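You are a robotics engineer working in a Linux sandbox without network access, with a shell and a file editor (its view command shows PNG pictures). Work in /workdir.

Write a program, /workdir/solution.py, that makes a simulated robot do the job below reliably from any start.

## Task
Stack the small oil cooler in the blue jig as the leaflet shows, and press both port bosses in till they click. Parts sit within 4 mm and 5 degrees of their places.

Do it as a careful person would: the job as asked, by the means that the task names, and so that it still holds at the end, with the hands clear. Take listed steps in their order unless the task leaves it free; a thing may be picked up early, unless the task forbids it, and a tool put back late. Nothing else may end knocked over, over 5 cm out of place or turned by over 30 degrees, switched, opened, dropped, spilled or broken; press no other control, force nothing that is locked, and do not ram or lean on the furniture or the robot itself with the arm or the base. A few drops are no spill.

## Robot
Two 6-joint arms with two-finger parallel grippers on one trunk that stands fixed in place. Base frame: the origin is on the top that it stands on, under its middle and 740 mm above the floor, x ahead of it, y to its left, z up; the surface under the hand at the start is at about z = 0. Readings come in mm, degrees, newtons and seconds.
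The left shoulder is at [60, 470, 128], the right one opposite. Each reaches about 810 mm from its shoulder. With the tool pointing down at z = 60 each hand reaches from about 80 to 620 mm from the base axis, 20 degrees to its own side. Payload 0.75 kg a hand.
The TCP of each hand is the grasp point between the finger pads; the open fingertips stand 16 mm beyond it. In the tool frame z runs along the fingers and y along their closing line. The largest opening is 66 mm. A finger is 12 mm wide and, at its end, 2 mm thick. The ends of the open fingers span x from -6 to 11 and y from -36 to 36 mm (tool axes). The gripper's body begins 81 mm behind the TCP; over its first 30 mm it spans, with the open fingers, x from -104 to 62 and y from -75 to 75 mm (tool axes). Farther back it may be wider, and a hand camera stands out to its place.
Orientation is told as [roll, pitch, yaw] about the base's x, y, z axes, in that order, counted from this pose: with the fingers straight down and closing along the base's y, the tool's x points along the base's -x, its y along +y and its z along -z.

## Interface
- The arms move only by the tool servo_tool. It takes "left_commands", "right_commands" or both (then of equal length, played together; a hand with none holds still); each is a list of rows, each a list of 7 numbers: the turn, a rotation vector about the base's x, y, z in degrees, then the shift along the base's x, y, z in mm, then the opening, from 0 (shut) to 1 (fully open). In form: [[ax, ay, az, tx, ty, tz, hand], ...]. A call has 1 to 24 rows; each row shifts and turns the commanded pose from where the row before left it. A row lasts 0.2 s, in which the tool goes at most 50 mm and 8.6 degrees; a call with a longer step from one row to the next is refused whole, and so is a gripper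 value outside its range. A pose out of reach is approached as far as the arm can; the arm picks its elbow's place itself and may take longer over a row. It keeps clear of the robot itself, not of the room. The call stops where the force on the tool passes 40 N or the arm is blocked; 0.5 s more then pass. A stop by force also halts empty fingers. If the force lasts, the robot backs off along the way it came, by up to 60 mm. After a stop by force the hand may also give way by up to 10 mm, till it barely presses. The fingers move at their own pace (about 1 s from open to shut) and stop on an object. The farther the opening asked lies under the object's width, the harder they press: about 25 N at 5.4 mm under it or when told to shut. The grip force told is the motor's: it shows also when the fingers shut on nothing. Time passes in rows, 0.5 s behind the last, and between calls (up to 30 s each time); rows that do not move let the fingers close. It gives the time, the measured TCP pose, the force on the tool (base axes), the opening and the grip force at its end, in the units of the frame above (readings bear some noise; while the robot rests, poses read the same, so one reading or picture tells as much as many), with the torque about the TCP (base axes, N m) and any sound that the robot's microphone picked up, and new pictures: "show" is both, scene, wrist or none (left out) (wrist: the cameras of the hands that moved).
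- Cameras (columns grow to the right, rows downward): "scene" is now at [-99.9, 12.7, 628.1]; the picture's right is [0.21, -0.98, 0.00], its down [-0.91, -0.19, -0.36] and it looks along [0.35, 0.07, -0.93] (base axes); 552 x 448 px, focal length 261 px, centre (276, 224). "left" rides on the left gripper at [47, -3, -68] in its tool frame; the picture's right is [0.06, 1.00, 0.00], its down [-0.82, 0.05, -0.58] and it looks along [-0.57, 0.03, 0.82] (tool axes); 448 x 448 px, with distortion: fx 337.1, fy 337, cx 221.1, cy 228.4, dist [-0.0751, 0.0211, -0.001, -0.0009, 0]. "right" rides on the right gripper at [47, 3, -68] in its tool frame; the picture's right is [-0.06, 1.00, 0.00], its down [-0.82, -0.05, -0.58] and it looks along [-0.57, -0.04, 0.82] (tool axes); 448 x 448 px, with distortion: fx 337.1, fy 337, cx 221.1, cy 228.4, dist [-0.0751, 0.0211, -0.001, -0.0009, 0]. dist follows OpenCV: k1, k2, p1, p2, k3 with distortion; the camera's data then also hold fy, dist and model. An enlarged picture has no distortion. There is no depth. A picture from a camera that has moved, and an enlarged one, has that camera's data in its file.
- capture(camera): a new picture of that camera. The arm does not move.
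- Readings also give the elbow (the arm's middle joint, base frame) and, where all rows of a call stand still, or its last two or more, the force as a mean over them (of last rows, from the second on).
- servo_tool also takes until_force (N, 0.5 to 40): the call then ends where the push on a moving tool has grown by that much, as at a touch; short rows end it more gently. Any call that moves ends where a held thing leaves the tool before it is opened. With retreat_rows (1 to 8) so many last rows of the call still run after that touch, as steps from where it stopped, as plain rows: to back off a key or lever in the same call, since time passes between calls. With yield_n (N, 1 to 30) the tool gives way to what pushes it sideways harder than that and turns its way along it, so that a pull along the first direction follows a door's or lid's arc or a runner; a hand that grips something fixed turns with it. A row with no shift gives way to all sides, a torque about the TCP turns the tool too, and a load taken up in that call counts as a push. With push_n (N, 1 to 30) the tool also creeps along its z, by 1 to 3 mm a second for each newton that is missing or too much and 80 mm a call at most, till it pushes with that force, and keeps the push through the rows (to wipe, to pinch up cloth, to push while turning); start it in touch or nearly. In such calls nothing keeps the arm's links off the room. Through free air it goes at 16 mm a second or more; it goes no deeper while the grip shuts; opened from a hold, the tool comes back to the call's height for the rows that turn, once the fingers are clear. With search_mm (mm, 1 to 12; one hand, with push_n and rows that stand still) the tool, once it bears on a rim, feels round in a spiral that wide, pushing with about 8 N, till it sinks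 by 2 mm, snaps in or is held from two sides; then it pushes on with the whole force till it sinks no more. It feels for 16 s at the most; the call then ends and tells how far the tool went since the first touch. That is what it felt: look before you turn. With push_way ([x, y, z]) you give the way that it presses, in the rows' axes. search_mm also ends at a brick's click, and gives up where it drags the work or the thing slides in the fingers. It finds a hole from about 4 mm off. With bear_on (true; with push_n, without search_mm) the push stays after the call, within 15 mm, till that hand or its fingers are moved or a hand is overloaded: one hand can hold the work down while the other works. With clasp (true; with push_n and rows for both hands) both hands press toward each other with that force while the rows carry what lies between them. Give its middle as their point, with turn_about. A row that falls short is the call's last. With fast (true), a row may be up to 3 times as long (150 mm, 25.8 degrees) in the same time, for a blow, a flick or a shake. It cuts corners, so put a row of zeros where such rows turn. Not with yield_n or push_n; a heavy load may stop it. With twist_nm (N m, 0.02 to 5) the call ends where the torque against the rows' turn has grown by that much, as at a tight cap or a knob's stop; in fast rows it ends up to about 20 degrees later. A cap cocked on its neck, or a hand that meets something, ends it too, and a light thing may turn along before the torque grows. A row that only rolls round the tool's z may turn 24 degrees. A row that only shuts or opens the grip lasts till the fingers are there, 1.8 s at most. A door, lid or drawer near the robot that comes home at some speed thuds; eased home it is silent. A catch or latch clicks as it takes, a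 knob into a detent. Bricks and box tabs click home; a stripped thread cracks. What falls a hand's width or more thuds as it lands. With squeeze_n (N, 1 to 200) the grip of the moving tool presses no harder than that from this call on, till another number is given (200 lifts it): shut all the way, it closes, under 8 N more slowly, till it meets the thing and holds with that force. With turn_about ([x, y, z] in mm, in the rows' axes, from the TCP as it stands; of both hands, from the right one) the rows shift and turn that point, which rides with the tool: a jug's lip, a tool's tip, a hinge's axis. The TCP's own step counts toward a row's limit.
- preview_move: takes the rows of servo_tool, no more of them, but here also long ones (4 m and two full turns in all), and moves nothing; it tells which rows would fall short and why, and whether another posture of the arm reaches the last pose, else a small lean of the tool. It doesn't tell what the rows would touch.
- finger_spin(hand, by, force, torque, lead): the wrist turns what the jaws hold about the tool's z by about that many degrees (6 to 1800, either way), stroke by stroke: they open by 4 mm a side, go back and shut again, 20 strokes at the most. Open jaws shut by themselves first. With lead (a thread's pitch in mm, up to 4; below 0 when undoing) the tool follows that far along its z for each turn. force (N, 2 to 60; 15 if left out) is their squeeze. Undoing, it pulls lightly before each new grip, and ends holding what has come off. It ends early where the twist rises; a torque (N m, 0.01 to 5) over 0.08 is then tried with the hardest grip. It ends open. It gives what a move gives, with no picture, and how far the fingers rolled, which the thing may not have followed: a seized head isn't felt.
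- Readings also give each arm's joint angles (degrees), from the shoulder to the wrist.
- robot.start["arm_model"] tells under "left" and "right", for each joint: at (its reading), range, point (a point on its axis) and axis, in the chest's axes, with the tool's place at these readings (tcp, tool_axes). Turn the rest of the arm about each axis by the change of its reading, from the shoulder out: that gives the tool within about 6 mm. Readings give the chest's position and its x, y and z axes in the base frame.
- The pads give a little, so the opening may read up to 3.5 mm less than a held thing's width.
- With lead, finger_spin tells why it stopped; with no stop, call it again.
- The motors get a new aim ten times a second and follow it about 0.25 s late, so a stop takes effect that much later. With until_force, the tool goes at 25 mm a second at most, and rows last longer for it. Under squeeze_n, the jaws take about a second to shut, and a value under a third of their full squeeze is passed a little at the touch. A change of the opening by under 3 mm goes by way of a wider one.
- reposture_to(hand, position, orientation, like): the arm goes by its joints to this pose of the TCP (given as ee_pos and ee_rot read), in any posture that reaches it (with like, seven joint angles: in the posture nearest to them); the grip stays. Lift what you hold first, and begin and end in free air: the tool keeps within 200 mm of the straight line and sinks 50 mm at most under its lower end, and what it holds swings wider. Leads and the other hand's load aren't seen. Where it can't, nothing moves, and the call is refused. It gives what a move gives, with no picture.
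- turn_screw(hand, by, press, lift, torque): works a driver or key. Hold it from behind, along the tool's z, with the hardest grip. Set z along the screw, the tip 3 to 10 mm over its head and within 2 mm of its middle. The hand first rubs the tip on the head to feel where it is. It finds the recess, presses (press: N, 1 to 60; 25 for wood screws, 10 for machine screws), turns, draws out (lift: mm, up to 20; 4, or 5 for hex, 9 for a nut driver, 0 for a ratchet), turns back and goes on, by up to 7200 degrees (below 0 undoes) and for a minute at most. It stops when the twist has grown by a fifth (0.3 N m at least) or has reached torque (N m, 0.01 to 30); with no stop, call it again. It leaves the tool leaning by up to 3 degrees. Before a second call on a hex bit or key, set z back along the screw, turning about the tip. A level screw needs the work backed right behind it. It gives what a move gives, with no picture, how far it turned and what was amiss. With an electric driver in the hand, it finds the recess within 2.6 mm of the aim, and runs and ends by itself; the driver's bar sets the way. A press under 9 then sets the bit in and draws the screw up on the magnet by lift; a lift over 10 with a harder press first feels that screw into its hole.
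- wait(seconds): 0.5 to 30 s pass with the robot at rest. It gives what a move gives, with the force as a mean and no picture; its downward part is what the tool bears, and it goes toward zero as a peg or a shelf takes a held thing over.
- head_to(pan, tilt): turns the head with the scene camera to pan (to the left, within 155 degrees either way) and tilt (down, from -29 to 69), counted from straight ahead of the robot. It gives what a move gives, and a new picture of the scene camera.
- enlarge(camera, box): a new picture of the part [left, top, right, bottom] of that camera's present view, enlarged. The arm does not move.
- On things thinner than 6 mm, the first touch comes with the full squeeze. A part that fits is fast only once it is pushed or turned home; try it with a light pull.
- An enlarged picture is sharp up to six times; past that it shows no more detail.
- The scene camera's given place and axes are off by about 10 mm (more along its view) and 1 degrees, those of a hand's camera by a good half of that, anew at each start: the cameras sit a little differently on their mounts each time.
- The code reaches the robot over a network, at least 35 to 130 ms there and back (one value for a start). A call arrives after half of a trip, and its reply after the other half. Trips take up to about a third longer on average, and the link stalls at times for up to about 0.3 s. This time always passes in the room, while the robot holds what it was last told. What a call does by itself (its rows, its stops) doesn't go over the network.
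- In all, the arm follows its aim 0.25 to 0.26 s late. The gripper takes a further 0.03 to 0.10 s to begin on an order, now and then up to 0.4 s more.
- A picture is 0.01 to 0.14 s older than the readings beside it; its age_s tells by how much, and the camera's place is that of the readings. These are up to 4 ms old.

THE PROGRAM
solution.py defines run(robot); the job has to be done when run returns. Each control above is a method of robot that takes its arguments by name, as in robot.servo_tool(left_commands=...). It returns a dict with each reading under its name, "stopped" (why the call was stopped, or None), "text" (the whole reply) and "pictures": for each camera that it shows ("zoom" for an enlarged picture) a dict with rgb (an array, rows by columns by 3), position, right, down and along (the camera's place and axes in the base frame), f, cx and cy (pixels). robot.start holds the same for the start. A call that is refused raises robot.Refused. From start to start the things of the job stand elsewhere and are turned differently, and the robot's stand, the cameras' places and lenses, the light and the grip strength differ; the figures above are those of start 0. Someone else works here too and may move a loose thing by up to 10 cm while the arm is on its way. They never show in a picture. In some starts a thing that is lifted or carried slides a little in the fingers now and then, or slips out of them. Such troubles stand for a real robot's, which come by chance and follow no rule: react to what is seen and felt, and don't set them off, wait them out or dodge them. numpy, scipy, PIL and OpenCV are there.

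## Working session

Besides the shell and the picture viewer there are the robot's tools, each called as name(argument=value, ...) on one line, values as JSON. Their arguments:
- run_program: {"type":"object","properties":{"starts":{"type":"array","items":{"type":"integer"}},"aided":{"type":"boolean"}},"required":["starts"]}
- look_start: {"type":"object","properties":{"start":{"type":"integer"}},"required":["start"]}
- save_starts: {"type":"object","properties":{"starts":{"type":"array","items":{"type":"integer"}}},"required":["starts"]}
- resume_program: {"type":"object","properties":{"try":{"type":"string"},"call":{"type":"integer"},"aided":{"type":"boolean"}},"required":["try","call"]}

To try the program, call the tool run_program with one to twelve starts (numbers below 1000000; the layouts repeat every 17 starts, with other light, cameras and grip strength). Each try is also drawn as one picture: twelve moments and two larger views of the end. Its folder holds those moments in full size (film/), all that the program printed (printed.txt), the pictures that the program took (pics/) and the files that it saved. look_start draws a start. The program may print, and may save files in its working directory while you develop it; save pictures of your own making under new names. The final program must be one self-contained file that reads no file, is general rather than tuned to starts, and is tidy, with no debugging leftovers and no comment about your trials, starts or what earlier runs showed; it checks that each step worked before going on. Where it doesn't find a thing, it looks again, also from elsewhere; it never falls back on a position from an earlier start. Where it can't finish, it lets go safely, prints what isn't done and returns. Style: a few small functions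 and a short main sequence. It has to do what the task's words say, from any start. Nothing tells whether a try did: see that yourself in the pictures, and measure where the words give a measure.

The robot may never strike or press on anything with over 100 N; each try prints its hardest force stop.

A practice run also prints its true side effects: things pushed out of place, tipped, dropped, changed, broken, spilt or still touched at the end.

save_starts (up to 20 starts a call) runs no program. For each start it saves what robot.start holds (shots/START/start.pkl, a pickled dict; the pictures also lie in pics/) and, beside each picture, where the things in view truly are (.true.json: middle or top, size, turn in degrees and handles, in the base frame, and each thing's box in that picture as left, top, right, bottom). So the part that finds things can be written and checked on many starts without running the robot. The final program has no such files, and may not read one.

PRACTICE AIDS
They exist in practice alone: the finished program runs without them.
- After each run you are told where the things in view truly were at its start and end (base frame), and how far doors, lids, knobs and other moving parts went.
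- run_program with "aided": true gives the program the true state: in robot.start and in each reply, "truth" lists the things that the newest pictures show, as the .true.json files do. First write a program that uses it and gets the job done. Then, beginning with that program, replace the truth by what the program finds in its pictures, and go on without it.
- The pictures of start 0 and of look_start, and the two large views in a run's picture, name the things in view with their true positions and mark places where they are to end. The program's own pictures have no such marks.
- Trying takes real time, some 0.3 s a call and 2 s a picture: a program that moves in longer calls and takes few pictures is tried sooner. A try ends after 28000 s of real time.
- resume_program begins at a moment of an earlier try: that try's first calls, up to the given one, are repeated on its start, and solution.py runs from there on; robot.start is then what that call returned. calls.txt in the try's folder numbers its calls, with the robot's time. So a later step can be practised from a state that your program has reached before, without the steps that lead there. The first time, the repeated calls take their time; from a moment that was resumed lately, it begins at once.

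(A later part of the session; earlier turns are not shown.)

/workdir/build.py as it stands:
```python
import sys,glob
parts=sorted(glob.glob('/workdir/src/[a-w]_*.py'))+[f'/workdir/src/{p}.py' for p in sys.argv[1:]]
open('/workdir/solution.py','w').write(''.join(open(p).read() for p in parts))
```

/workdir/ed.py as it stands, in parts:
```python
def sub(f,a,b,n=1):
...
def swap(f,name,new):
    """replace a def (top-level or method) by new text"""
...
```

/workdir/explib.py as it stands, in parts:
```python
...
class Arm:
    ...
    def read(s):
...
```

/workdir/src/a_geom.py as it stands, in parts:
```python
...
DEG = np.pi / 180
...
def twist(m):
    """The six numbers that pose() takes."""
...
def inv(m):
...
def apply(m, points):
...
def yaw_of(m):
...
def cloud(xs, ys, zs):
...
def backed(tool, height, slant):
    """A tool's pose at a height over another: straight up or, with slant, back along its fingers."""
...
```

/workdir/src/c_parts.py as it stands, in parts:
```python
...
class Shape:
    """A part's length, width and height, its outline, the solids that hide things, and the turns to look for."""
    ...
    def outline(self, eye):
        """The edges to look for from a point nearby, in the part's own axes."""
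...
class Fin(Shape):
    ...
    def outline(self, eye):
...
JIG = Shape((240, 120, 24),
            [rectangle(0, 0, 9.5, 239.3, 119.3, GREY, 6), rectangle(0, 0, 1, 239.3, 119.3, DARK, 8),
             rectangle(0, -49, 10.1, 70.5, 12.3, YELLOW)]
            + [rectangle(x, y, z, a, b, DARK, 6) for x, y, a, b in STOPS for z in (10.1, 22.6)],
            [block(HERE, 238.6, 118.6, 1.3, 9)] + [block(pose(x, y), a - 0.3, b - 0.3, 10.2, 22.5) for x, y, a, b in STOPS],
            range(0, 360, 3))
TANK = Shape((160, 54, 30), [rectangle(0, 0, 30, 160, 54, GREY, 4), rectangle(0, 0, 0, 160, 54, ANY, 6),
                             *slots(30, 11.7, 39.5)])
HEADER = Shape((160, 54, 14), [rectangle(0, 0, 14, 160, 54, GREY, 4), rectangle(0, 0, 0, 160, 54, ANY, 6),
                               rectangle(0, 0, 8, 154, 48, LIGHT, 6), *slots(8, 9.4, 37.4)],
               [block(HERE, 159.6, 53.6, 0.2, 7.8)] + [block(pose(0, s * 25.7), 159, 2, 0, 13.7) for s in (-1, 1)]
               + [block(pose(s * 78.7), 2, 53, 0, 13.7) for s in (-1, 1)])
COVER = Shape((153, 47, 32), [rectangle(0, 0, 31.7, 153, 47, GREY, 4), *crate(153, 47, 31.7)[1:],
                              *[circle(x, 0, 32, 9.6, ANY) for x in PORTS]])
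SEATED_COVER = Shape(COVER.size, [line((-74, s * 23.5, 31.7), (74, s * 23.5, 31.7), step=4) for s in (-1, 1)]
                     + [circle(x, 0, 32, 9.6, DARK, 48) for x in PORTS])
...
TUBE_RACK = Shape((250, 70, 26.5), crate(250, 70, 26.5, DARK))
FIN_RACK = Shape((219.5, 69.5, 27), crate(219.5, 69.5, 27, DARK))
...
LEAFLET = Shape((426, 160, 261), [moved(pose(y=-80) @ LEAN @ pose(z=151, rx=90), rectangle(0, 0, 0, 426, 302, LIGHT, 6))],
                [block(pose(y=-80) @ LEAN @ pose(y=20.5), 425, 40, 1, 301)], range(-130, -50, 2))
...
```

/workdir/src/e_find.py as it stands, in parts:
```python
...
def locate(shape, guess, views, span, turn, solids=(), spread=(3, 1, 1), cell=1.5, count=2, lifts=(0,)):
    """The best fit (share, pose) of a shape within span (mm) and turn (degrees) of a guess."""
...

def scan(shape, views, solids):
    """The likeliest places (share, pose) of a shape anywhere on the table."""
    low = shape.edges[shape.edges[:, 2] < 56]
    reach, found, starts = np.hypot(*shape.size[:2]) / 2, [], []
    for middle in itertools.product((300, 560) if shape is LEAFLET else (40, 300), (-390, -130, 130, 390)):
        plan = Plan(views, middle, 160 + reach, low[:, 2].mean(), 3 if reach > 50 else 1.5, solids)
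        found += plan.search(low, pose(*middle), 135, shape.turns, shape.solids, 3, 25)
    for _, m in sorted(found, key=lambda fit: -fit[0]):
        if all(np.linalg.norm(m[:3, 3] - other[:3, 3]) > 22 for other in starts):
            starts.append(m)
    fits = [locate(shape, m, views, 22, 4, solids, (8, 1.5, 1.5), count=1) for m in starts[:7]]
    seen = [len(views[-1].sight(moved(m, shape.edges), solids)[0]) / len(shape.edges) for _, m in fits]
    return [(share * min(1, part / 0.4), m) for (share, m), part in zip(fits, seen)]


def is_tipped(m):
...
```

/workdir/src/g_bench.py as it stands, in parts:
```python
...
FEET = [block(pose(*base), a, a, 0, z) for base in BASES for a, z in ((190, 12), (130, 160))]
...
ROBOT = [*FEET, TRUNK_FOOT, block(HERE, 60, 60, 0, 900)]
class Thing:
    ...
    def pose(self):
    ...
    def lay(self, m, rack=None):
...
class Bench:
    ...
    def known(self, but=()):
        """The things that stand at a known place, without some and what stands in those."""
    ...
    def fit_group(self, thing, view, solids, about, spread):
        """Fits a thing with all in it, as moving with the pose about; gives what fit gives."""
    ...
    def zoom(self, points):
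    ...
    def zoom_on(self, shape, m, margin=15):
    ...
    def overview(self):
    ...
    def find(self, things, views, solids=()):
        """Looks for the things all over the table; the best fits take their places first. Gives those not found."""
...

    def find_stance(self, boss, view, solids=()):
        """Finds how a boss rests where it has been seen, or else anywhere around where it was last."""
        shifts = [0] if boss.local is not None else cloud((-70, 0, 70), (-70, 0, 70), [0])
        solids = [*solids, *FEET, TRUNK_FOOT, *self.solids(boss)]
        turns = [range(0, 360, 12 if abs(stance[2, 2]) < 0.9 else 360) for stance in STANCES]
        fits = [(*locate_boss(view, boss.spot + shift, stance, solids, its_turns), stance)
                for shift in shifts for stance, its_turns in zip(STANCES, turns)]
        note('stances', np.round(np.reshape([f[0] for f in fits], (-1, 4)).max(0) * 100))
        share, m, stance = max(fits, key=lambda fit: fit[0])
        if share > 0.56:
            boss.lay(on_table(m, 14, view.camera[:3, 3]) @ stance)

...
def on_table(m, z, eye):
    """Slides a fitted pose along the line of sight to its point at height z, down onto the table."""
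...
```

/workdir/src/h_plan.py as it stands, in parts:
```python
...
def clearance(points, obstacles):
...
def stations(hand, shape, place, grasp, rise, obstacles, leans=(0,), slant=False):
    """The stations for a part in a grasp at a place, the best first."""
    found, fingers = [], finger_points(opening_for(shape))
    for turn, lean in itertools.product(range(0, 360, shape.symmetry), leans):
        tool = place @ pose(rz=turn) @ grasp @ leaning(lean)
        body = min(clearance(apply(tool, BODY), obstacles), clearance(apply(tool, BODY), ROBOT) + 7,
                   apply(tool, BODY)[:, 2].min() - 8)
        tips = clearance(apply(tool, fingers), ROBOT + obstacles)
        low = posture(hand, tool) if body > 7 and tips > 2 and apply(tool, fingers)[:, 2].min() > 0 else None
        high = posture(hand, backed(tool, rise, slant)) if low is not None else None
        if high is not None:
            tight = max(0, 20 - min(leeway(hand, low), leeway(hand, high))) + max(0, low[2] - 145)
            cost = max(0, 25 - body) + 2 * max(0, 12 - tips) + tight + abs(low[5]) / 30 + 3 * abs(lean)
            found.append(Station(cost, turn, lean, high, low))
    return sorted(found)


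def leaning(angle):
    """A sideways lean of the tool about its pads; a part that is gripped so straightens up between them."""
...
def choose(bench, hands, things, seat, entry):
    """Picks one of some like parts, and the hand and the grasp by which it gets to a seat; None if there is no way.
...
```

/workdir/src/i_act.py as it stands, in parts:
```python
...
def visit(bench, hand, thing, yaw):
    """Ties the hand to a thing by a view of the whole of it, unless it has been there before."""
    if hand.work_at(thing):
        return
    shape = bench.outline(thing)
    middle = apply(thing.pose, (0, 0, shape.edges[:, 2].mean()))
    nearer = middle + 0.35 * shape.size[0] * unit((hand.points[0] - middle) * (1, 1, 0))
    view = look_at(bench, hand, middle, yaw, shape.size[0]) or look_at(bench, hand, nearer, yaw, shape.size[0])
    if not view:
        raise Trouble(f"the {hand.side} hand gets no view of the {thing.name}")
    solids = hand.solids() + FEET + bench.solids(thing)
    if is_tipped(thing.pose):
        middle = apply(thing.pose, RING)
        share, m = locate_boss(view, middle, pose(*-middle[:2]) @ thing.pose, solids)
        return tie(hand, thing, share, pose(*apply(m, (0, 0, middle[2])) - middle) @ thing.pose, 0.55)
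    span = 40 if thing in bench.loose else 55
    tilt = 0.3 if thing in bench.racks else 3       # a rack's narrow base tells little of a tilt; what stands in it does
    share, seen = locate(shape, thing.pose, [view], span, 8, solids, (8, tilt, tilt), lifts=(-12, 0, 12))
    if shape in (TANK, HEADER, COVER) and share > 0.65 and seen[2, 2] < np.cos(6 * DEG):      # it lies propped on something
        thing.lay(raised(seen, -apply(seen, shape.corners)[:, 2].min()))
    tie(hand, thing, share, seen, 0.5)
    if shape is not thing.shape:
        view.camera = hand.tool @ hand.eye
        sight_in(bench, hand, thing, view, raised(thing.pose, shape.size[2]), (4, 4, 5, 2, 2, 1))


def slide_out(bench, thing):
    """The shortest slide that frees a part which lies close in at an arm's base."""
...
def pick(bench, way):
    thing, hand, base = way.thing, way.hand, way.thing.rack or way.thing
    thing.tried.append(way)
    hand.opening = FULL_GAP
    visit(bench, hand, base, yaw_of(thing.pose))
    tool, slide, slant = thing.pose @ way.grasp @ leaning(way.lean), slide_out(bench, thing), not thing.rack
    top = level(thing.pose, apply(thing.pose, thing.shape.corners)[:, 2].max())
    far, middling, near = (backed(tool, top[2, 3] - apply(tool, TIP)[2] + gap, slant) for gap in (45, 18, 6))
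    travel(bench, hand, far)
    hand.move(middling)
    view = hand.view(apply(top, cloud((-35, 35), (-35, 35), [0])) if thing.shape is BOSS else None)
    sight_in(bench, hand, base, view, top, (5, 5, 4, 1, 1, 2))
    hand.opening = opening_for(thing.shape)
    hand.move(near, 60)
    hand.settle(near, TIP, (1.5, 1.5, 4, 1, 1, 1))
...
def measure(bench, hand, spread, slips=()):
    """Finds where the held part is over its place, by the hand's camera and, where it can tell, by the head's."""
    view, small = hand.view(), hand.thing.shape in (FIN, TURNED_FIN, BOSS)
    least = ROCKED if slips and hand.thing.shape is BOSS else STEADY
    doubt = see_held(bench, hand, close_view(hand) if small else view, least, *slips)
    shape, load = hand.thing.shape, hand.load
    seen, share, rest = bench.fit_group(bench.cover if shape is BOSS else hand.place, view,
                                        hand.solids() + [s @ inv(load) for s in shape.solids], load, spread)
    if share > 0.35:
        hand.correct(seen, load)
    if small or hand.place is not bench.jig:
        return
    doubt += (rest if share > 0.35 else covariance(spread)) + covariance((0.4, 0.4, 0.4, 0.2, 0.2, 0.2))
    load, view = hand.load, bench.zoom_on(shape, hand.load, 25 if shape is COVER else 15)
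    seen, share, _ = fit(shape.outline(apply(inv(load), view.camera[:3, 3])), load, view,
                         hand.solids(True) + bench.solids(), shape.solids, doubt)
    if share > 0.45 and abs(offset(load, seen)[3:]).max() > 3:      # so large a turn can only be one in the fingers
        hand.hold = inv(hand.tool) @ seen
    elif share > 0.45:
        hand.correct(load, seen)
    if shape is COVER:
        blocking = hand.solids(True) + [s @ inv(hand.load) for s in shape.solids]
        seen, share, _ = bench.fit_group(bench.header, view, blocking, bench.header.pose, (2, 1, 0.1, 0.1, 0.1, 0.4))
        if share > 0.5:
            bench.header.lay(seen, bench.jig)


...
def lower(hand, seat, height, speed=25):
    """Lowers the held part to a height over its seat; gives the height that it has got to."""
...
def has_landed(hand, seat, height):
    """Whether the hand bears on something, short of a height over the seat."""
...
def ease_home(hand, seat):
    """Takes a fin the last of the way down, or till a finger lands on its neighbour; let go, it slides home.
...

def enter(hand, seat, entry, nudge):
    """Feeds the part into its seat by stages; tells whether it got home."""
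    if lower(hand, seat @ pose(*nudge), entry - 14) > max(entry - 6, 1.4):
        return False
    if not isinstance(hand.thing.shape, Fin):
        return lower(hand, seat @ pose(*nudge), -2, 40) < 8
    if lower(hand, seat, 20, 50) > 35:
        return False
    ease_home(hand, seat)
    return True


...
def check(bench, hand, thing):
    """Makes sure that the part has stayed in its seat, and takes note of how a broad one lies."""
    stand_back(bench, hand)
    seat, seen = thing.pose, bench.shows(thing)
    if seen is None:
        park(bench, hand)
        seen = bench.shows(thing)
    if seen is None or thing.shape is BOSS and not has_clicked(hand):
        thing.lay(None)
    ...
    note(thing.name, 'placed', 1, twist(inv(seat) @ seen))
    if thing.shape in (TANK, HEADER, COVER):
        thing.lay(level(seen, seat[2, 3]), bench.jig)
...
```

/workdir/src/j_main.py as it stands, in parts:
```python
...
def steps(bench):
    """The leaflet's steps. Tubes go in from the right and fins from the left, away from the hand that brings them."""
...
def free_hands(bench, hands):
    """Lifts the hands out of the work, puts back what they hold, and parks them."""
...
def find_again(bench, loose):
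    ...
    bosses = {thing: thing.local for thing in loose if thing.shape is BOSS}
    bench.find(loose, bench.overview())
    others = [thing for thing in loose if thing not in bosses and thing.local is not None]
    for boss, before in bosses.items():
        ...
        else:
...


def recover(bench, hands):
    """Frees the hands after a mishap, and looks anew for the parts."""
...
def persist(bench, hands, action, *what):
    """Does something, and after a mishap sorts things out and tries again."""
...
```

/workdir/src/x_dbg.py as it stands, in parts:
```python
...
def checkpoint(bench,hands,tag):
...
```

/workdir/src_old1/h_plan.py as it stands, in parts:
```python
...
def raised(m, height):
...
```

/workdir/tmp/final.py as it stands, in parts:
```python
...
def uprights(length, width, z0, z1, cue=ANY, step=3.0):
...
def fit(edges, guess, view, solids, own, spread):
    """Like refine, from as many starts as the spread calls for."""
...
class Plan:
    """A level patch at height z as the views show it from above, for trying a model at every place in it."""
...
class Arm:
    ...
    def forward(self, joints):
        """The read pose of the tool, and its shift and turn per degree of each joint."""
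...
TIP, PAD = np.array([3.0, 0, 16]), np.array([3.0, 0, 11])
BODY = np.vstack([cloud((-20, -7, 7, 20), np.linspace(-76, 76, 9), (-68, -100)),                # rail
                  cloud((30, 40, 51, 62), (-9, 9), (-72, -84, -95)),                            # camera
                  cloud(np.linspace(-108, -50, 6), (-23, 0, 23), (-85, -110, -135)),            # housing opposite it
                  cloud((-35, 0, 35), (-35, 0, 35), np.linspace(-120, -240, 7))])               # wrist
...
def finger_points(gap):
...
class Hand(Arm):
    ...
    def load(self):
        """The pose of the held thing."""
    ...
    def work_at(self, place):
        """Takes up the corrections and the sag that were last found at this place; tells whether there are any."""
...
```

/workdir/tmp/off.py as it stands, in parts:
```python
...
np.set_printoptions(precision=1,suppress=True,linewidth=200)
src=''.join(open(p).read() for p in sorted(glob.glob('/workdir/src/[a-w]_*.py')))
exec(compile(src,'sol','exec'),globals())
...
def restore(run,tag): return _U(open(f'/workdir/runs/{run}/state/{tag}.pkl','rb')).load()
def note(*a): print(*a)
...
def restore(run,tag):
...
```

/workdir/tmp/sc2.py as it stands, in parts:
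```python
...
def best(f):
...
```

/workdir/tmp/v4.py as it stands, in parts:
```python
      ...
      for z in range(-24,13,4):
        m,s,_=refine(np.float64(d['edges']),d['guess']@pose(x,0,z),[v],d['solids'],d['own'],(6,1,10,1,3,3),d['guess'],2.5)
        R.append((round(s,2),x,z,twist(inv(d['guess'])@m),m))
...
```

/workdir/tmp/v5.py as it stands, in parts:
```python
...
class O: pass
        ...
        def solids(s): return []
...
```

```bash
cd /workdir && cat > tmp/t.py <<'E'
exec(open('/workdir/tmp/off.py').read())
b,hs=restore('049_start137',19); h=hs[0]
L=pickle.load(open('runs/049_start137/log.pkl','rb'))
h.work_at(b.jig)
for i in (1201,1202,1204,1205,1211,1232,1233):
    h.note(L[i][2]); t=h.tool
    out=[]
    for nm,P in (('body',BODY),('fingers',finger_points(h.gap))):
        W=apply(t,P); best=(1e9,)
        for th in b.known():
            if 'boss 1' in th.name: continue
            pl=np.array(th.solids()); d=(pl[...,:3]@W.T+pl[...,3:]).max(1).min(0)
            if d.min()<best[0]: best=(round(d.min(),1),th.name,P[d.argmin()],W[d.argmin()])
        out.append((nm,*best,'robot',round(clearance(W,ROBOT),1),'low',round(W[:,2].min(),1)))
    print(i,t[:3,3],*out,sep='\n    ')
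E
python3 tmp/t.py | sed 's/np.float64//g; s/array//g'
```

```text
1201
    [167.3 175.   85.2]
    ('body', (23.2), 'upper tank', ([-20.,  76., -68.]), ([175.9, 102.7, 159.4]), 'robot', (48.3), 'low', (122.9))
    ('fingers', (27.3), 'header plate', ([-30. ,  55.9, -55. ]), ([161.6, 111.2, 139.5]), 'robot', (104.2), 'low', (61.5))
1202
    [178.2 174.8  57. ]
    ('body', (19.3), 'header plate', ([-20.,  76., -68.]), ([185.6, 103.2, 131.9]), 'robot', (49.7), 'low', (93.8))
    ('fingers', (27.6), 'header plate', ([-30. ,  55.9, -55. ]), ([171.6, 111.5, 111.8]), 'robot', (106.4), 'low', (33.0))
1204
    [183.  177.   48.4]
    ('body', (20.8), 'header plate', ([ -20.,   76., -100.]), ([176.8, 104.6, 152.7]), 'robot', (52.2), 'low', (84.4))
    ('fingers', (38.0), 'header plate', ([-30.,  45., -55.]), ([169.1, 121.9, 100.5]), 'robot', (104.0), 'low', (27.0))
1205
    [193.8 178.   23. ]
    ('body', (21.6), 'header plate', ([ -20.,   76., -100.]), ([186.9, 105.5, 127.3]), 'robot', (49.4), 'low', (58.6))
    ('fingers', (28.6), 'jig', ([-12.,  36., -10.]), ([204.4, 143.1,  37.6]), 'robot', (114.5), 'low', (1.5))
1211
    [194.6 177.6  23. ]
    ('body', (22.0), 'header plate', ([ -20.,   76., -100.]), ([188.7, 105.9, 127.9]), 'robot', (48.1), 'low', (58.3))
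    ('fingers', (29.1), 'jig', ([-12.,  37., -10.]), ([206.2, 142.3,  38.1]), 'robot', (116.4), 'low', (1.1))
1232
    [157.  157.2  93. ]
    ('body', (-0.7), 'upper tank', ([-20.,  76., -68.]), ([146.1,  73. , 152.8]), 'robot', (27.0), 'low', (96.3))
    ('fingers', (4.6), 'header plate', ([-30. ,  55.7, -55. ]), ([136.5,  86.2, 132.5]), 'robot', (84.8), 'low', (71.5))
1233
    [159.7 153.1  89. ]
    ('body', (-2.5), 'upper tank', ([-20.,  76., -68.]), ([147.8,  72.5, 153.5]), 'robot', (26.0), 'low', (93.5))
    ('fingers', (2.6), 'header plate', ([-30. ,  55.6, -55. ]), ([138.5,  84.5, 132.2]), 'robot', (87.1), 'low', (65.7))
```

```bash
cd /workdir && rm -rf src_old12 && cp -r src src_old12 && cat > tmp/e.py <<'E'
from ed import *
# header's corners
sub('c_parts.py','''COVER = Shape((153, 47, 32),''','''HEADER_AND_CORNERS = np.vstack([HEADER.edges, uprights(160, 54, 0, 14, step=1)])       # these show under the upper tank
COVER = Shape((153, 47, 32),''')
sub('i_act.py','''        blocking = hand.solids(True) + [s @ inv(hand.load) for s in shape.solids]
        seen, share, _ = bench.fit_group(bench.header, view, blocking, bench.header.pose, (2, 1, 0.1, 0.1, 0.1, 0.4))
''','''        blocking = hand.solids(True) + [s @ inv(hand.load) for s in shape.solids] + bench.solids(bench.header)
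        seen, share, _ = fit(HEADER_AND_CORNERS, bench.header.pose, view, blocking, HEADER.solids, (2, 1, 0.1, 0.1, 0.1, 0.4))
''')
# fin entry
swap('i_act.py','enter','''def enter(hand, seat, entry, nudge):
    """Feeds the part into its seat by stages; tells whether it got home."""
    height = lower(hand, seat @ pose(*nudge), entry - 14)
    if not isinstance(hand.thing.shape, Fin):
        return height < max(entry - 6, 1.4) and lower(hand, seat @ pose(*nudge), -2, 40) < 8
    if height > entry - 8.5 or has_landed(hand, seat, entry - 14) or lower(hand, seat, 20, 50) > 35:
        return False
    ease_home(hand, seat)
    return True
''')
# propped parts
sub('i_act.py','''    if shape in (TANK, HEADER, COVER) and share > 0.65 and seen[2, 2] < np.cos(6 * DEG):      # it lies propped on something
        thing.lay(raised(seen, -apply(seen, shape.corners)[:, 2].min()))
''','''    if shape in BROAD and share > 0.65 and (thing.pose[2, 3] > 5 or seen[2, 2] < np.cos(6 * DEG)):
        thing.lay(seen)     # it has fallen onto something, so the tilt is its own
''')
sub('i_act.py','''    if thing.shape in (TANK, HEADER, COVER):''','''    if thing.shape in BROAD:''')
sub('c_parts.py','''SEATED_COVER = ''','''BROAD = TANK, HEADER, COVER
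SEATED_COVER = ''')
sub('e_find.py','''def scan(shape, views, solids):
    """The likeliest places (share, pose) of a shape anywhere on the table."""
    low = shape.edges[shape.edges[:, 2] < 56]
    reach, found, starts = np.hypot(*shape.size[:2]) / 2, [], []
    for middle in itertools.product((300, 560) if shape is LEAFLET else (40, 300), (-390, -130, 130, 390)):
        plan = Plan(views, middle, 160 + reach, low[:, 2].mean(), 3 if reach > 50 else 1.5, solids)
''','''def scan(shape, views, solids, around=()):
    """The likeliest places (share, pose) of a shape on the level of some points and around them, or all over the table."""
    low = shape.edges[shape.edges[:, 2] < 56]
    reach, found, starts = np.hypot(*shape.size[:2]) / 2, [], []
    for middle in around or cloud((300, 560) if shape is LEAFLET else (40, 300), (-390, -130, 130, 390), [0]):
        plan = Plan(views, middle, 160 + reach, middle[2] + low[:, 2].mean(), 3 if reach > 50 else 1.5, solids)
''')
sub('g_bench.py','''    def find_stance(self''','''    def find_on_top(self, thing):
        """Looks for a fallen part on top of the jig with what is in it, the racks and the other broad parts."""
        best, z = 0.7, thing.shape.edges[:, 2].mean()
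        for under in [t for t in self.known() if not t.rack and t.shape in (JIG, TUBE_RACK, FIN_RACK, *BROAD)]:
            top = raised(under.pose, self.outline(under).size[2])
            view = self.zoom(apply(top, cloud((-190, 190), (-130, 130), [0])))
            for share, m in scan(thing.shape, [view], FEET, [top[:3, 3]]):
                m = top @ on_table(inv(top) @ m, z, apply(inv(top), view.camera[:3, 3]))
                note('on top', under.name, share, twist(m))
                if share > best and (abs(apply(inv(top), m[:3, 3])[:2]) < under.shape.size[:2] / 2 + 10).all():
                    best = share
                    thing.lay(m)

    def find_stance(self''')
sub('j_main.py','''    bench.find(loose, bench.overview())
''','''    for thing in bench.find(loose, bench.overview()):
        if thing.shape in BROAD:
            bench.find_on_top(thing)
''')
# approach line
sub('h_plan.py','''        body = min(clearance(apply(tool, BODY), obstacles), clearance(apply(tool, BODY), ROBOT) + 7,
                   apply(tool, BODY)[:, 2].min() - 8)
''','''        swept = np.vstack([apply(backed(tool, height, slant), BODY) for height in np.linspace(0, rise, 1 + 2 * slant)])
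        body = min(clearance(swept, obstacles), clearance(swept, ROBOT) + 7, swept[:, 2].min() - 8)
''')
sub('i_act.py','''    tool, slide, slant = thing.pose @ way.grasp @ leaning(way.lean), slide_out(bench, thing), not thing.rack
''','''    tool = raised(thing.pose @ way.grasp @ leaning(way.lean), 2.5 * is_tipped(thing.pose))      # the tips stay off the table
    slide, slant = slide_out(bench, thing), not thing.rack
''')
E
PYTHONPATH=. python3 tmp/e.py && cat > tmp/rg.py <<'E'
import sys,os,subprocess
which=sys.argv[1]
exec(open('/workdir/tmp/off.py').read().replace('/workdir/src/',f'/workdir/{which}/'))
out={}
for d in sorted(glob.glob('/workdir/runs/04[679]_start*')):
    run=d.split('/')[-1]
    for ck in (0,16,17,18,19):
        try: b,hs=restore(run,ck)
        except Exception as e: continue
        shp=b.cover.shape
        st=list(itertools.islice(steps(b),ck+1))[-1]
        things=sorted([t for t in st.things if t.rack is not b.jig],key=lambda t:t.pose[1,3])
        w=choose(b,hs,things[::max(1,len(things)-1)],st.support.pose@st.seat,st.entry)
        out[run,ck]=None if w is None else (w.thing.name,w.hand.side,w.pitch,tuple(apply(w.grasp,PAD).round()),w.lean,w.turn,round(yaw_of(w.thing.pose)))
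pickle.dump(out,open(f'/workdir/tmp/rg_{which}.pkl','wb'))
E
time (OMP_NUM_THREADS=1 python3 tmp/rg.py src_old12 & OMP_NUM_THREADS=1 python3 tmp/rg.py src; wait) && python3 - <<'E' | sed 's/np.float64//g'
import pickle
a,b=(pickle.load(open(f'/workdir/tmp/rg_{w}.pkl','rb')) for w in('src_old12','src'))
print(len(a),sum(v is None for v in a.values()),sum(v is None for v in b.values()))
for k in a:
    if a[k]!=b[k]: print(k,a[k],b[k])
E
```

```text
165 1 1
('046_start106', 18) ('boss 1', 'right', 0, ((0.0), (0.0), (17.0)), -5, 0, 60) ('boss 1', 'left', 20, ((0.0), (0.0), (17.0)), 0, 200, -20)
('046_start110', 18) ('boss 2', 'right', 10, ((0.0), (0.0), (17.0)), 0, 340, 100) ('boss 2', 'right', 10, ((0.0), (0.0), (17.0)), 0, 340, 120)
('046_start111', 18) ('boss 1', 'right', 10, ((0.0), (0.0), (17.0)), 0, 340, 59) ('boss 1', 'right', 10, ((0.0), (0.0), (17.0)), 0, 340, 79)
('046_start115', 18) ('boss 2', 'right', 10, ((0.0), (0.0), (17.0)), 0, 340, 100) ('boss 2', 'right', 10, ((0.0), (0.0), (17.0)), 0, 340, 80)
('046_start117', 18) ('boss 2', 'left', 10, ((0.0), (0.0), (17.0)), 0, 160, -40) ('boss 2', 'left', 10, ((0.0), (0.0), (17.0)), 0, 160, -80)
('047_start119', 18) ('boss 2', 'right', 10, ((0.0), (0.0), (17.0)), 0, 340, 100) ('boss 2', 'left', 10, ((0.0), (0.0), (17.0)), 0, 220, -140)
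('047_start121', 18) ('boss 2', 'right', 20, ((0.0), (0.0), (17.0)), 0, 0, 80) ('boss 2', 'right', 20, ((0.0), (0.0), (17.0)), 0, 0, 100)
('047_start127', 18) ('boss 2', 'right', 10, ((0.0), (0.0), (17.0)), 0, 340, 100) ('boss 2', 'right', 10, ((0.0), (0.0), (17.0)), 0, 340, 120)
('047_start128', 18) ('boss 1', 'right', 10, ((0.0), (0.0), (17.0)), 0, 340, 60) ('boss 1', 'right', 10, ((0.0), (0.0), (17.0)), 0, 340, 80)
('049_start132', 18) ('boss 2', 'right', 10, ((0.0), (0.0), (17.0)), 0, 340, 100) ('boss 2', 'right', 10, ((0.0), (0.0), (17.0)), 0, 340, 80)
('049_start134', 18) ('boss 2', 'left', 10, ((0.0), (0.0), (17.0)), 0, 220, -40) ('boss 2', 'left', 10, ((0.0), (0.0), (17.0)), 0, 220, -80)
('049_start136', 18) ('boss 2', 'right', 10, ((0.0), (0.0), (17.0)), 0, 340, 100) ('boss 2', 'left', 10, ((0.0), (0.0), (17.0)), 0, 200, -140)
('049_start138', 18) ('boss 2', 'right', 20, ((0.0), (0.0), (17.0)), 0, 0, 80) ('boss 2', 'right', 20, ((0.0), (0.0), (17.0)), 0, 0, 100)
('049_start140', 18) ('boss 2', 'left', 20, ((0.0), (0.0), (17.0)), 0, 160, -160) ('boss 1', 'left', 20, ((0.0), (0.0), (17.0)), 0, 160, -20)
real	4m36.469s
user	8m45.846s
sys	0m8.823s
```

```bash
cd /workdir && cat > src/x_r131.py <<'E'

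def run(robot):
    bench, hands = restore('049_start131', 0)
    for hand in hands:
        hand.note(robot.start)
        hand.aim = hand.forward(hand.joints)[0]
    hands[0].parked = False
    bench.tank.lay(None)
    recover(bench, hands)
    for i, step in enumerate(steps(bench)):
        if i < 2:
            checkpoint(bench, hands, i)
            persist(bench, hands, fit_in, step)
    free_hands(bench, hands)
    note('ALL DONE')
E
python3 build.py x_r131 x_dbg
```

```text
(no output)
```

resume_program(try="049_start131", call=51)

```text
start 131: the program ran to its end; ended at 234 s after 88 calls; force stops 0; side effects: none; picture: runs/050_start131/film.png
truly, at the start (base frame, mm): lower tank middle [272.0, -16.0, 15.0], turned 89.0 degrees; flat tube middle [243.0, 397.0, 64.0], turned -99.0 degrees; flat tube middle [239.0, 367.0, 64.0], turned -99.0 degrees; flat tube middle [234.0, 338.0, 64.0], turned -99.0 degrees; flat tube middle [230.0, 308.0, 64.0], turned -99.0 degrees; flat tube middle [225.0, 279.0, 64.0], turned -99.0 degrees; flat tube middle [220.0, 249.0, 64.0], turned -99.0 degrees; side plate middle [248.0, 425.0, 64.0], turned -99.0 degrees; side plate middle [216.0, 217.0, 64.0], turned -99.0 degrees; fin strip middle [270.0, -162.0, 46.0], turned -105.0 degrees; fin strip middle [262.0, -191.0, 46.0], turned -105.0 degrees; fin strip middle [254.0, -220.0, 46.0], turned -105.0 degrees; fin strip middle [247.0, -249.0, 46.0], turned -105.0 degrees; fin strip middle [239.0, -278.0, 46.0], turned -105.0 degrees; fin strip middle [231.0, -307.0, 46.0], turned -105.0 degrees; fin strip middle [223.0, -336.0, 46.0], turned -105.0 degrees
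truly, at the end (base frame, mm): lower tank middle [179.0, -33.0, 37.0], turned 82.0 degrees; flat tube middle [243.0, 397.0, 64.0], turned -99.0 degrees; flat tube middle [239.0, 367.0, 64.0], turned -99.0 degrees; flat tube middle [234.0, 338.0, 64.0], turned -99.0 degrees; flat tube middle [230.0, 308.0, 64.0], turned -99.0 degrees; flat tube middle [225.0, 279.0, 64.0], turned -99.0 degrees; flat tube middle [220.0, 249.0, 64.0], turned -99.0 degrees; side plate middle [248.0, 425.0, 64.0], turned -99.0 degrees; side plate middle [216.0, 217.0, 64.0], turned -99.0 degrees; fin strip middle [270.0, -162.0, 46.0], turned -105.0 degrees; fin strip middle [262.0, -191.0, 46.0], turned -105.0 degrees; fin strip middle [254.0, -220.0, 46.0], turned -105.0 degrees; fin strip middle [247.0, -249.0, 46.0], turned -105.0 degrees; fin strip middle [239.0, -278.0, 46.0], turned -105.0 degrees; fin strip middle [231.0, -307.0, 46.0], turned -105.0 degrees; fin strip middle [223.0, -336.0, 46.0], turned -105.0 degrees
hands, [thing for thing in loose if thing.local is None])
    ~~~~~~^^^^^^^^^^^^^^^^^^^^^^^^^^^^^^^^^^^^^^^^^^^^^^^^^^^^^^^^^^^^^^^^^
  File "solution.py", line 1722, in search
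    raise Trouble(f"the {missing[0].name} is nowhere to be seen")
<run_path>.Trouble: the lower tank is nowhere to be seen
```

```bash
cd /workdir; grep -v scan runs/050_start131/log.txt | cut -c1-150 | grep -v "see_held\|hover" | awk '!/on top/ || $(NF-6)>0.6 || /jig/' | head -50
```

```text
9 on top jig 0.6975955297563567 [175.4 -32.2  24.    0.    0.   83.4]
9 on top jig 0.5632230531852391 [176.8 -13.3  24.    0.    0.   84. ]
9 on top jig 0.5490629423547736 [173.9 -50.9  24.    0.    0.   83.7]
10 on top header plate 0.5702935604499574 [ 125.8 -246.1   14.     0.     0.    90. ]
10 on top header plate 0.495052603408497 [ 125.7 -227.8   14.     0.     0.    90.5]
10 on top header plate 0.5100679862867351 [ 125.7 -264.    14.     0.     0.    90. ]
11 on top upper tank 0.6346404381761024 [ 118.7 -239.4   32.     0.     0.    90.7]
11 on top upper tank 0.5562381733781283 [ 118.6 -221.1   32.     0.     0.    91.2]
11 on top upper tank 0.5609095843717247 [ 118.4 -256.2   32.     0.     0.    90.8]
13 on top fin rack 0.32480579059498255 [ 197.9 -200.7   86.     0.     0.    74.2]
13 on top fin rack 0.35255242072067167 [ 196.2 -200.8   86.     0.     0.    74.1]
13 on top fin rack 0.14010589918658123 [ 121.8 -110.4   86.     0.     0.    65.6]
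14 stances [86. 76. 47. 52.]
15 stances [88. 64. 50. 58.]
88 Traceback (most recent call last):
  File "solution.py", line 1871, in run
    try: _run(rb)
         ~~~~^^^^
  File "solution.py", line 1817, in run
    recover(bench, hands)
    ~~~~~~~^^^^^^^^^^^^^^
  File "solution.py", line 1749, in recover
    search(bench, hands, [thing for thing in loose if thing.local is None])
    ~~~~~~^^^^^^^^^^^^^^^^^^^^^^^^^^^^^^^^^^^^^^^^^^^^^^^^^^^^^^^^^^^^^^^^^
  File "solution.py", line 1722, in search
    raise Trouble(f"the {missing[0].name} is nowhere to be seen")
<run_path>.Trouble: the lower tank is nowhere to be seen

88 cpu 33
```

```bash
cd /workdir && python3 - <<'E'
import glob,re,numpy as np,collections
R=collections.defaultdict(list)
for f in glob.glob('runs/04*_start*/log.txt'):
    L=open(f).readlines()
    for a,b in zip(L,L[1:]):
        if ' shows ' in a and ' placed ' in b: R[' '.join(b.split()[1:3])].append(float(a.split()[3]))
for k in ('lower tank','header plate','upper tank'): print(k,np.percentile(R[k],[0,5,50,100]))
E
cat > tmp/e.py <<'E'
from ed import *
s=open('src/g_bench.py').read()
a=s.index('    def find_on_top'); b=s.index('    def find_stance')
s=s[:a]+'''    def find_on_top(self, thing):
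        """Looks for a fallen part on top of the racks, and of the jig with all that is in it."""
        best, shape = 0.62, thing.shape
        for under in [self.jig, *self.racks]:
            top = raised(under.pose, self.outline(under).size[2])
            wide = self.zoom(apply(top, cloud((-190, 190), (-130, 130), [0])))
            _, m = max(scan(shape, [wide], FEET, [top[:3, 3]]), key=lambda fit: fit[0])
            share, m = locate(shape, m, [self.zoom_on(shape, m)], 8, 3, FEET, (8, 3, 3))
            m = on_table(inv(top) @ m, shape.edges[:, 2].mean(), apply(inv(top), wide.camera[:3, 3]))
            note('on top', under.name, share, twist(top @ m))
            if share > best and (abs(m[:2, 3]) < under.shape.size[:2] / 2 + 10).all():
                best = share
                thing.lay(top @ m)

'''+s[b:]
open('src/g_bench.py','w').write(s)
E
PYTHONPATH=. python3 tmp/e.py; python3 build.py x_r131 x_dbg; grep -n "self.racks = " src/g_bench.py; grep -n "def get_bearings" -A14 src/j_main.py
```

```text
lower tank [0.59 0.6  0.62 0.79]
header plate [0.79  0.813 0.86  0.89 ]
upper tank [0.76  0.784 0.87  0.91 ]
45:        self.racks = [Thing("tube rack", TUBE_RACK), Thing("fin rack", FIN_RACK)]
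209:def get_bearings(bench, hands):
210-    """Finds everything on the table, and ties both hands to the empty jig."""
211-    for hand in hands:
212-        park(bench, hand)
213-        note(hand.find_fingers())
214-    missing = bench.survey()
215-    note('missing', [t.name for t in missing])
216-    note(*[f"{t.name}{twist(t.pose)[[0, 1, 5]].round()}" for t in bench.known() if not t.rack])
217-    for hand in hands:
218-        visit(bench, hand, bench.jig, 90 * -np.sign(hand.points[0, 1]))
219-        park(bench, hand)
220-    search(bench, hands, [thing for thing in missing if thing is not bench.leaflet])
221-
222-
223-def assemble(bench, hands):
```

resume_program(try="049_start131", call=51)

```text
start 131: the program ran to its end; ended at 281 s after 148 calls; force stops 0; side effects: none; picture: runs/051_start131/film.png
truly, at the start (base frame, mm): lower tank middle [272.0, -16.0, 15.0], turned 89.0 degrees; flat tube middle [243.0, 397.0, 64.0], turned -99.0 degrees; flat tube middle [239.0, 367.0, 64.0], turned -99.0 degrees; flat tube middle [234.0, 338.0, 64.0], turned -99.0 degrees; flat tube middle [230.0, 308.0, 64.0], turned -99.0 degrees; flat tube middle [225.0, 279.0, 64.0], turned -99.0 degrees; flat tube middle [220.0, 249.0, 64.0], turned -99.0 degrees; side plate middle [248.0, 425.0, 64.0], turned -99.0 degrees; side plate middle [216.0, 217.0, 64.0], turned -99.0 degrees; fin strip middle [270.0, -162.0, 46.0], turned -105.0 degrees; fin strip middle [262.0, -191.0, 46.0], turned -105.0 degrees; fin strip middle [254.0, -220.0, 46.0], turned -105.0 degrees; fin strip middle [247.0, -249.0, 46.0], turned -105.0 degrees; fin strip middle [239.0, -278.0, 46.0], turned -105.0 degrees; fin strip middle [231.0, -307.0, 46.0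], turned -105.0 degrees; fin strip middle [223.0, -336.0, 46.0], turned -105.0 degrees
truly, at the end (base frame, mm): lower tank middle [170.0, -1.0, 25.0], turned 90.0 degrees; flat tube middle [243.0, 397.0, 64.0], turned -99.0 degrees; flat tube middle [239.0, 367.0, 64.0], turned -99.0 degrees; flat tube middle [234.0, 338.0, 64.0], turned -99.0 degrees; flat tube middle [230.0, 308.0, 64.0], turned -99.0 degrees; flat tube middle [225.0, 279.0, 64.0], turned -99.0 degrees; flat tube middle [170.0, -48.0, 76.0], turned -90.0 degrees; side plate middle [248.0, 425.0, 64.0], turned -99.0 degrees; side plate middle [216.0, 217.0, 64.0], turned -99.0 degrees; fin strip middle [270.0, -162.0, 46.0], turned -105.0 degrees; fin strip middle [262.0, -191.0, 46.0], turned -105.0 degrees; fin strip middle [254.0, -220.0, 46.0], turned -105.0 degrees; fin strip middle [247.0, -249.0, 46.0], turned -105.0 degrees; fin strip middle [239.0, -278.0, 46.0], turned -105.0 degrees; fin strip middle [231.0, -307.0, 46.0], turned -105.0 degrees; fin strip middle [223.0, -336.0, 46.0], turned -105.0 degrees
```

```bash
cd /workdir; grep -v scan runs/051_start131/log.txt | cut -c1-150 | grep -v "see_held\|hover" | head -34
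```

```text
10   fit001 find_on_top 0.67 [ 0.9  0.7  2.1 -0.2 -1.8  0.6] 
10 on top jig 0.6667240149790532 [165.7   4.3  24.    0.    0.   89.5]
12   fit002 find_on_top 0.25 [ 0.   0.4  2.6 -0.7 -0.8  0.2] 
12 on top tube rack 0.254087412367416 [157.5 238.2 122.    0.    0.   82.8]
14   fit003 find_on_top 0.36 [ 0.2 -2.1 -4.  -1.  -0.3  0.1] 
14 on top fin rack 0.36027238019112373 [ 196.2 -200.2   86.     0.     0.    74.2]
15 stances [86. 76. 46. 54.]
16 stances [88. 64. 50. 57.]
16 recovered [array([165.7,   4.3,  89.5]), array([ 138.2, -260.3,   90. ]), array([  35.4, -290.9,  119.6]), array([ 78.6, 293.5,  -0.3]), array([ 21
16 checkpoint 0
18 == lower tank left 0.0 [ 0.  0. 17.] 0 0 42.0
23   fit004 visit 0.56 [-2.4  2.8 -8.   0.1  5.4  0.3] 
27   fit005 fit_group 0.5 [-11.9  -0.3  -2.9   0.1   0.4   0.2] [0.4 0.4 1.  0.9 0.7 0.5]
27 !! trouble the left hand does not see the lower tank where it was
36   fit006 find_on_top 0.67 [ 0.9  0.7  2.1 -0.1 -1.8  0.6] 
36 on top jig 0.667774220720431 [165.7   4.3  24.    0.    0.   89.5]
38   fit007 find_on_top 0.25 [ 0.1  0.4  2.7 -0.7 -0.8  0.2] 
38 on top tube rack 0.2546773835730974 [157.5 238.2 122.    0.    0.   82.7]
40   fit008 find_on_top 0.36 [ 0.1 -2.2 -4.  -1.1 -0.3  0.1] 
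40 on top fin rack 0.35642535952724647 [ 196.2 -200.2   86.     0.     0.    74.3]
41 stances [86. 76. 46. 53.]
42 stances [87. 64. 50. 58.]
42 recovered [array([165.7,   4.3,  89.5]), array([ 138.2, -260.3,   89.9]), array([  35.4, -290.9,  119.6]), array([ 78.6, 293.5,  -0.2]), array([ 21
44 == lower tank left -10.0 [ 0.  0. 17.] 0 0 42.0
48   fit009 visit 0.56 [-2.4  2.8 -8.   0.2  5.4  0.3] 
52   fit010 fit_group 0.46 [ 6.  -6.3 -7.1 -0.1  0.1 -0.1] [0.2 0.4 0.8 0.9 0.7 0.6]
52 !! trouble the left hand does not see the lower tank where it was
62   fit011 find_on_top 0.67 [ 0.9  0.7  2.  -0.1 -1.8  0.6] 
62 on top jig 0.6654572199059744 [165.7   4.3  24.    0.    0.   89.5]
64   fit012 find_on_top 0.25 [ 0.3  0.1  1.6 -0.6 -0.6  0.2] 
64 on top tube rack 0.25404660888719427 [157.5 238.2 122.    0.    0.   82.8]
66   fit013 find_on_top 0.36 [ 0.1 -2.1 -4.  -1.  -0.3  0.1] 
66 on top fin rack 0.3566375429419511 [ 196.2 -200.2   86.     0.     0.    74.3]
67 stances [86. 76. 45. 53.]
```

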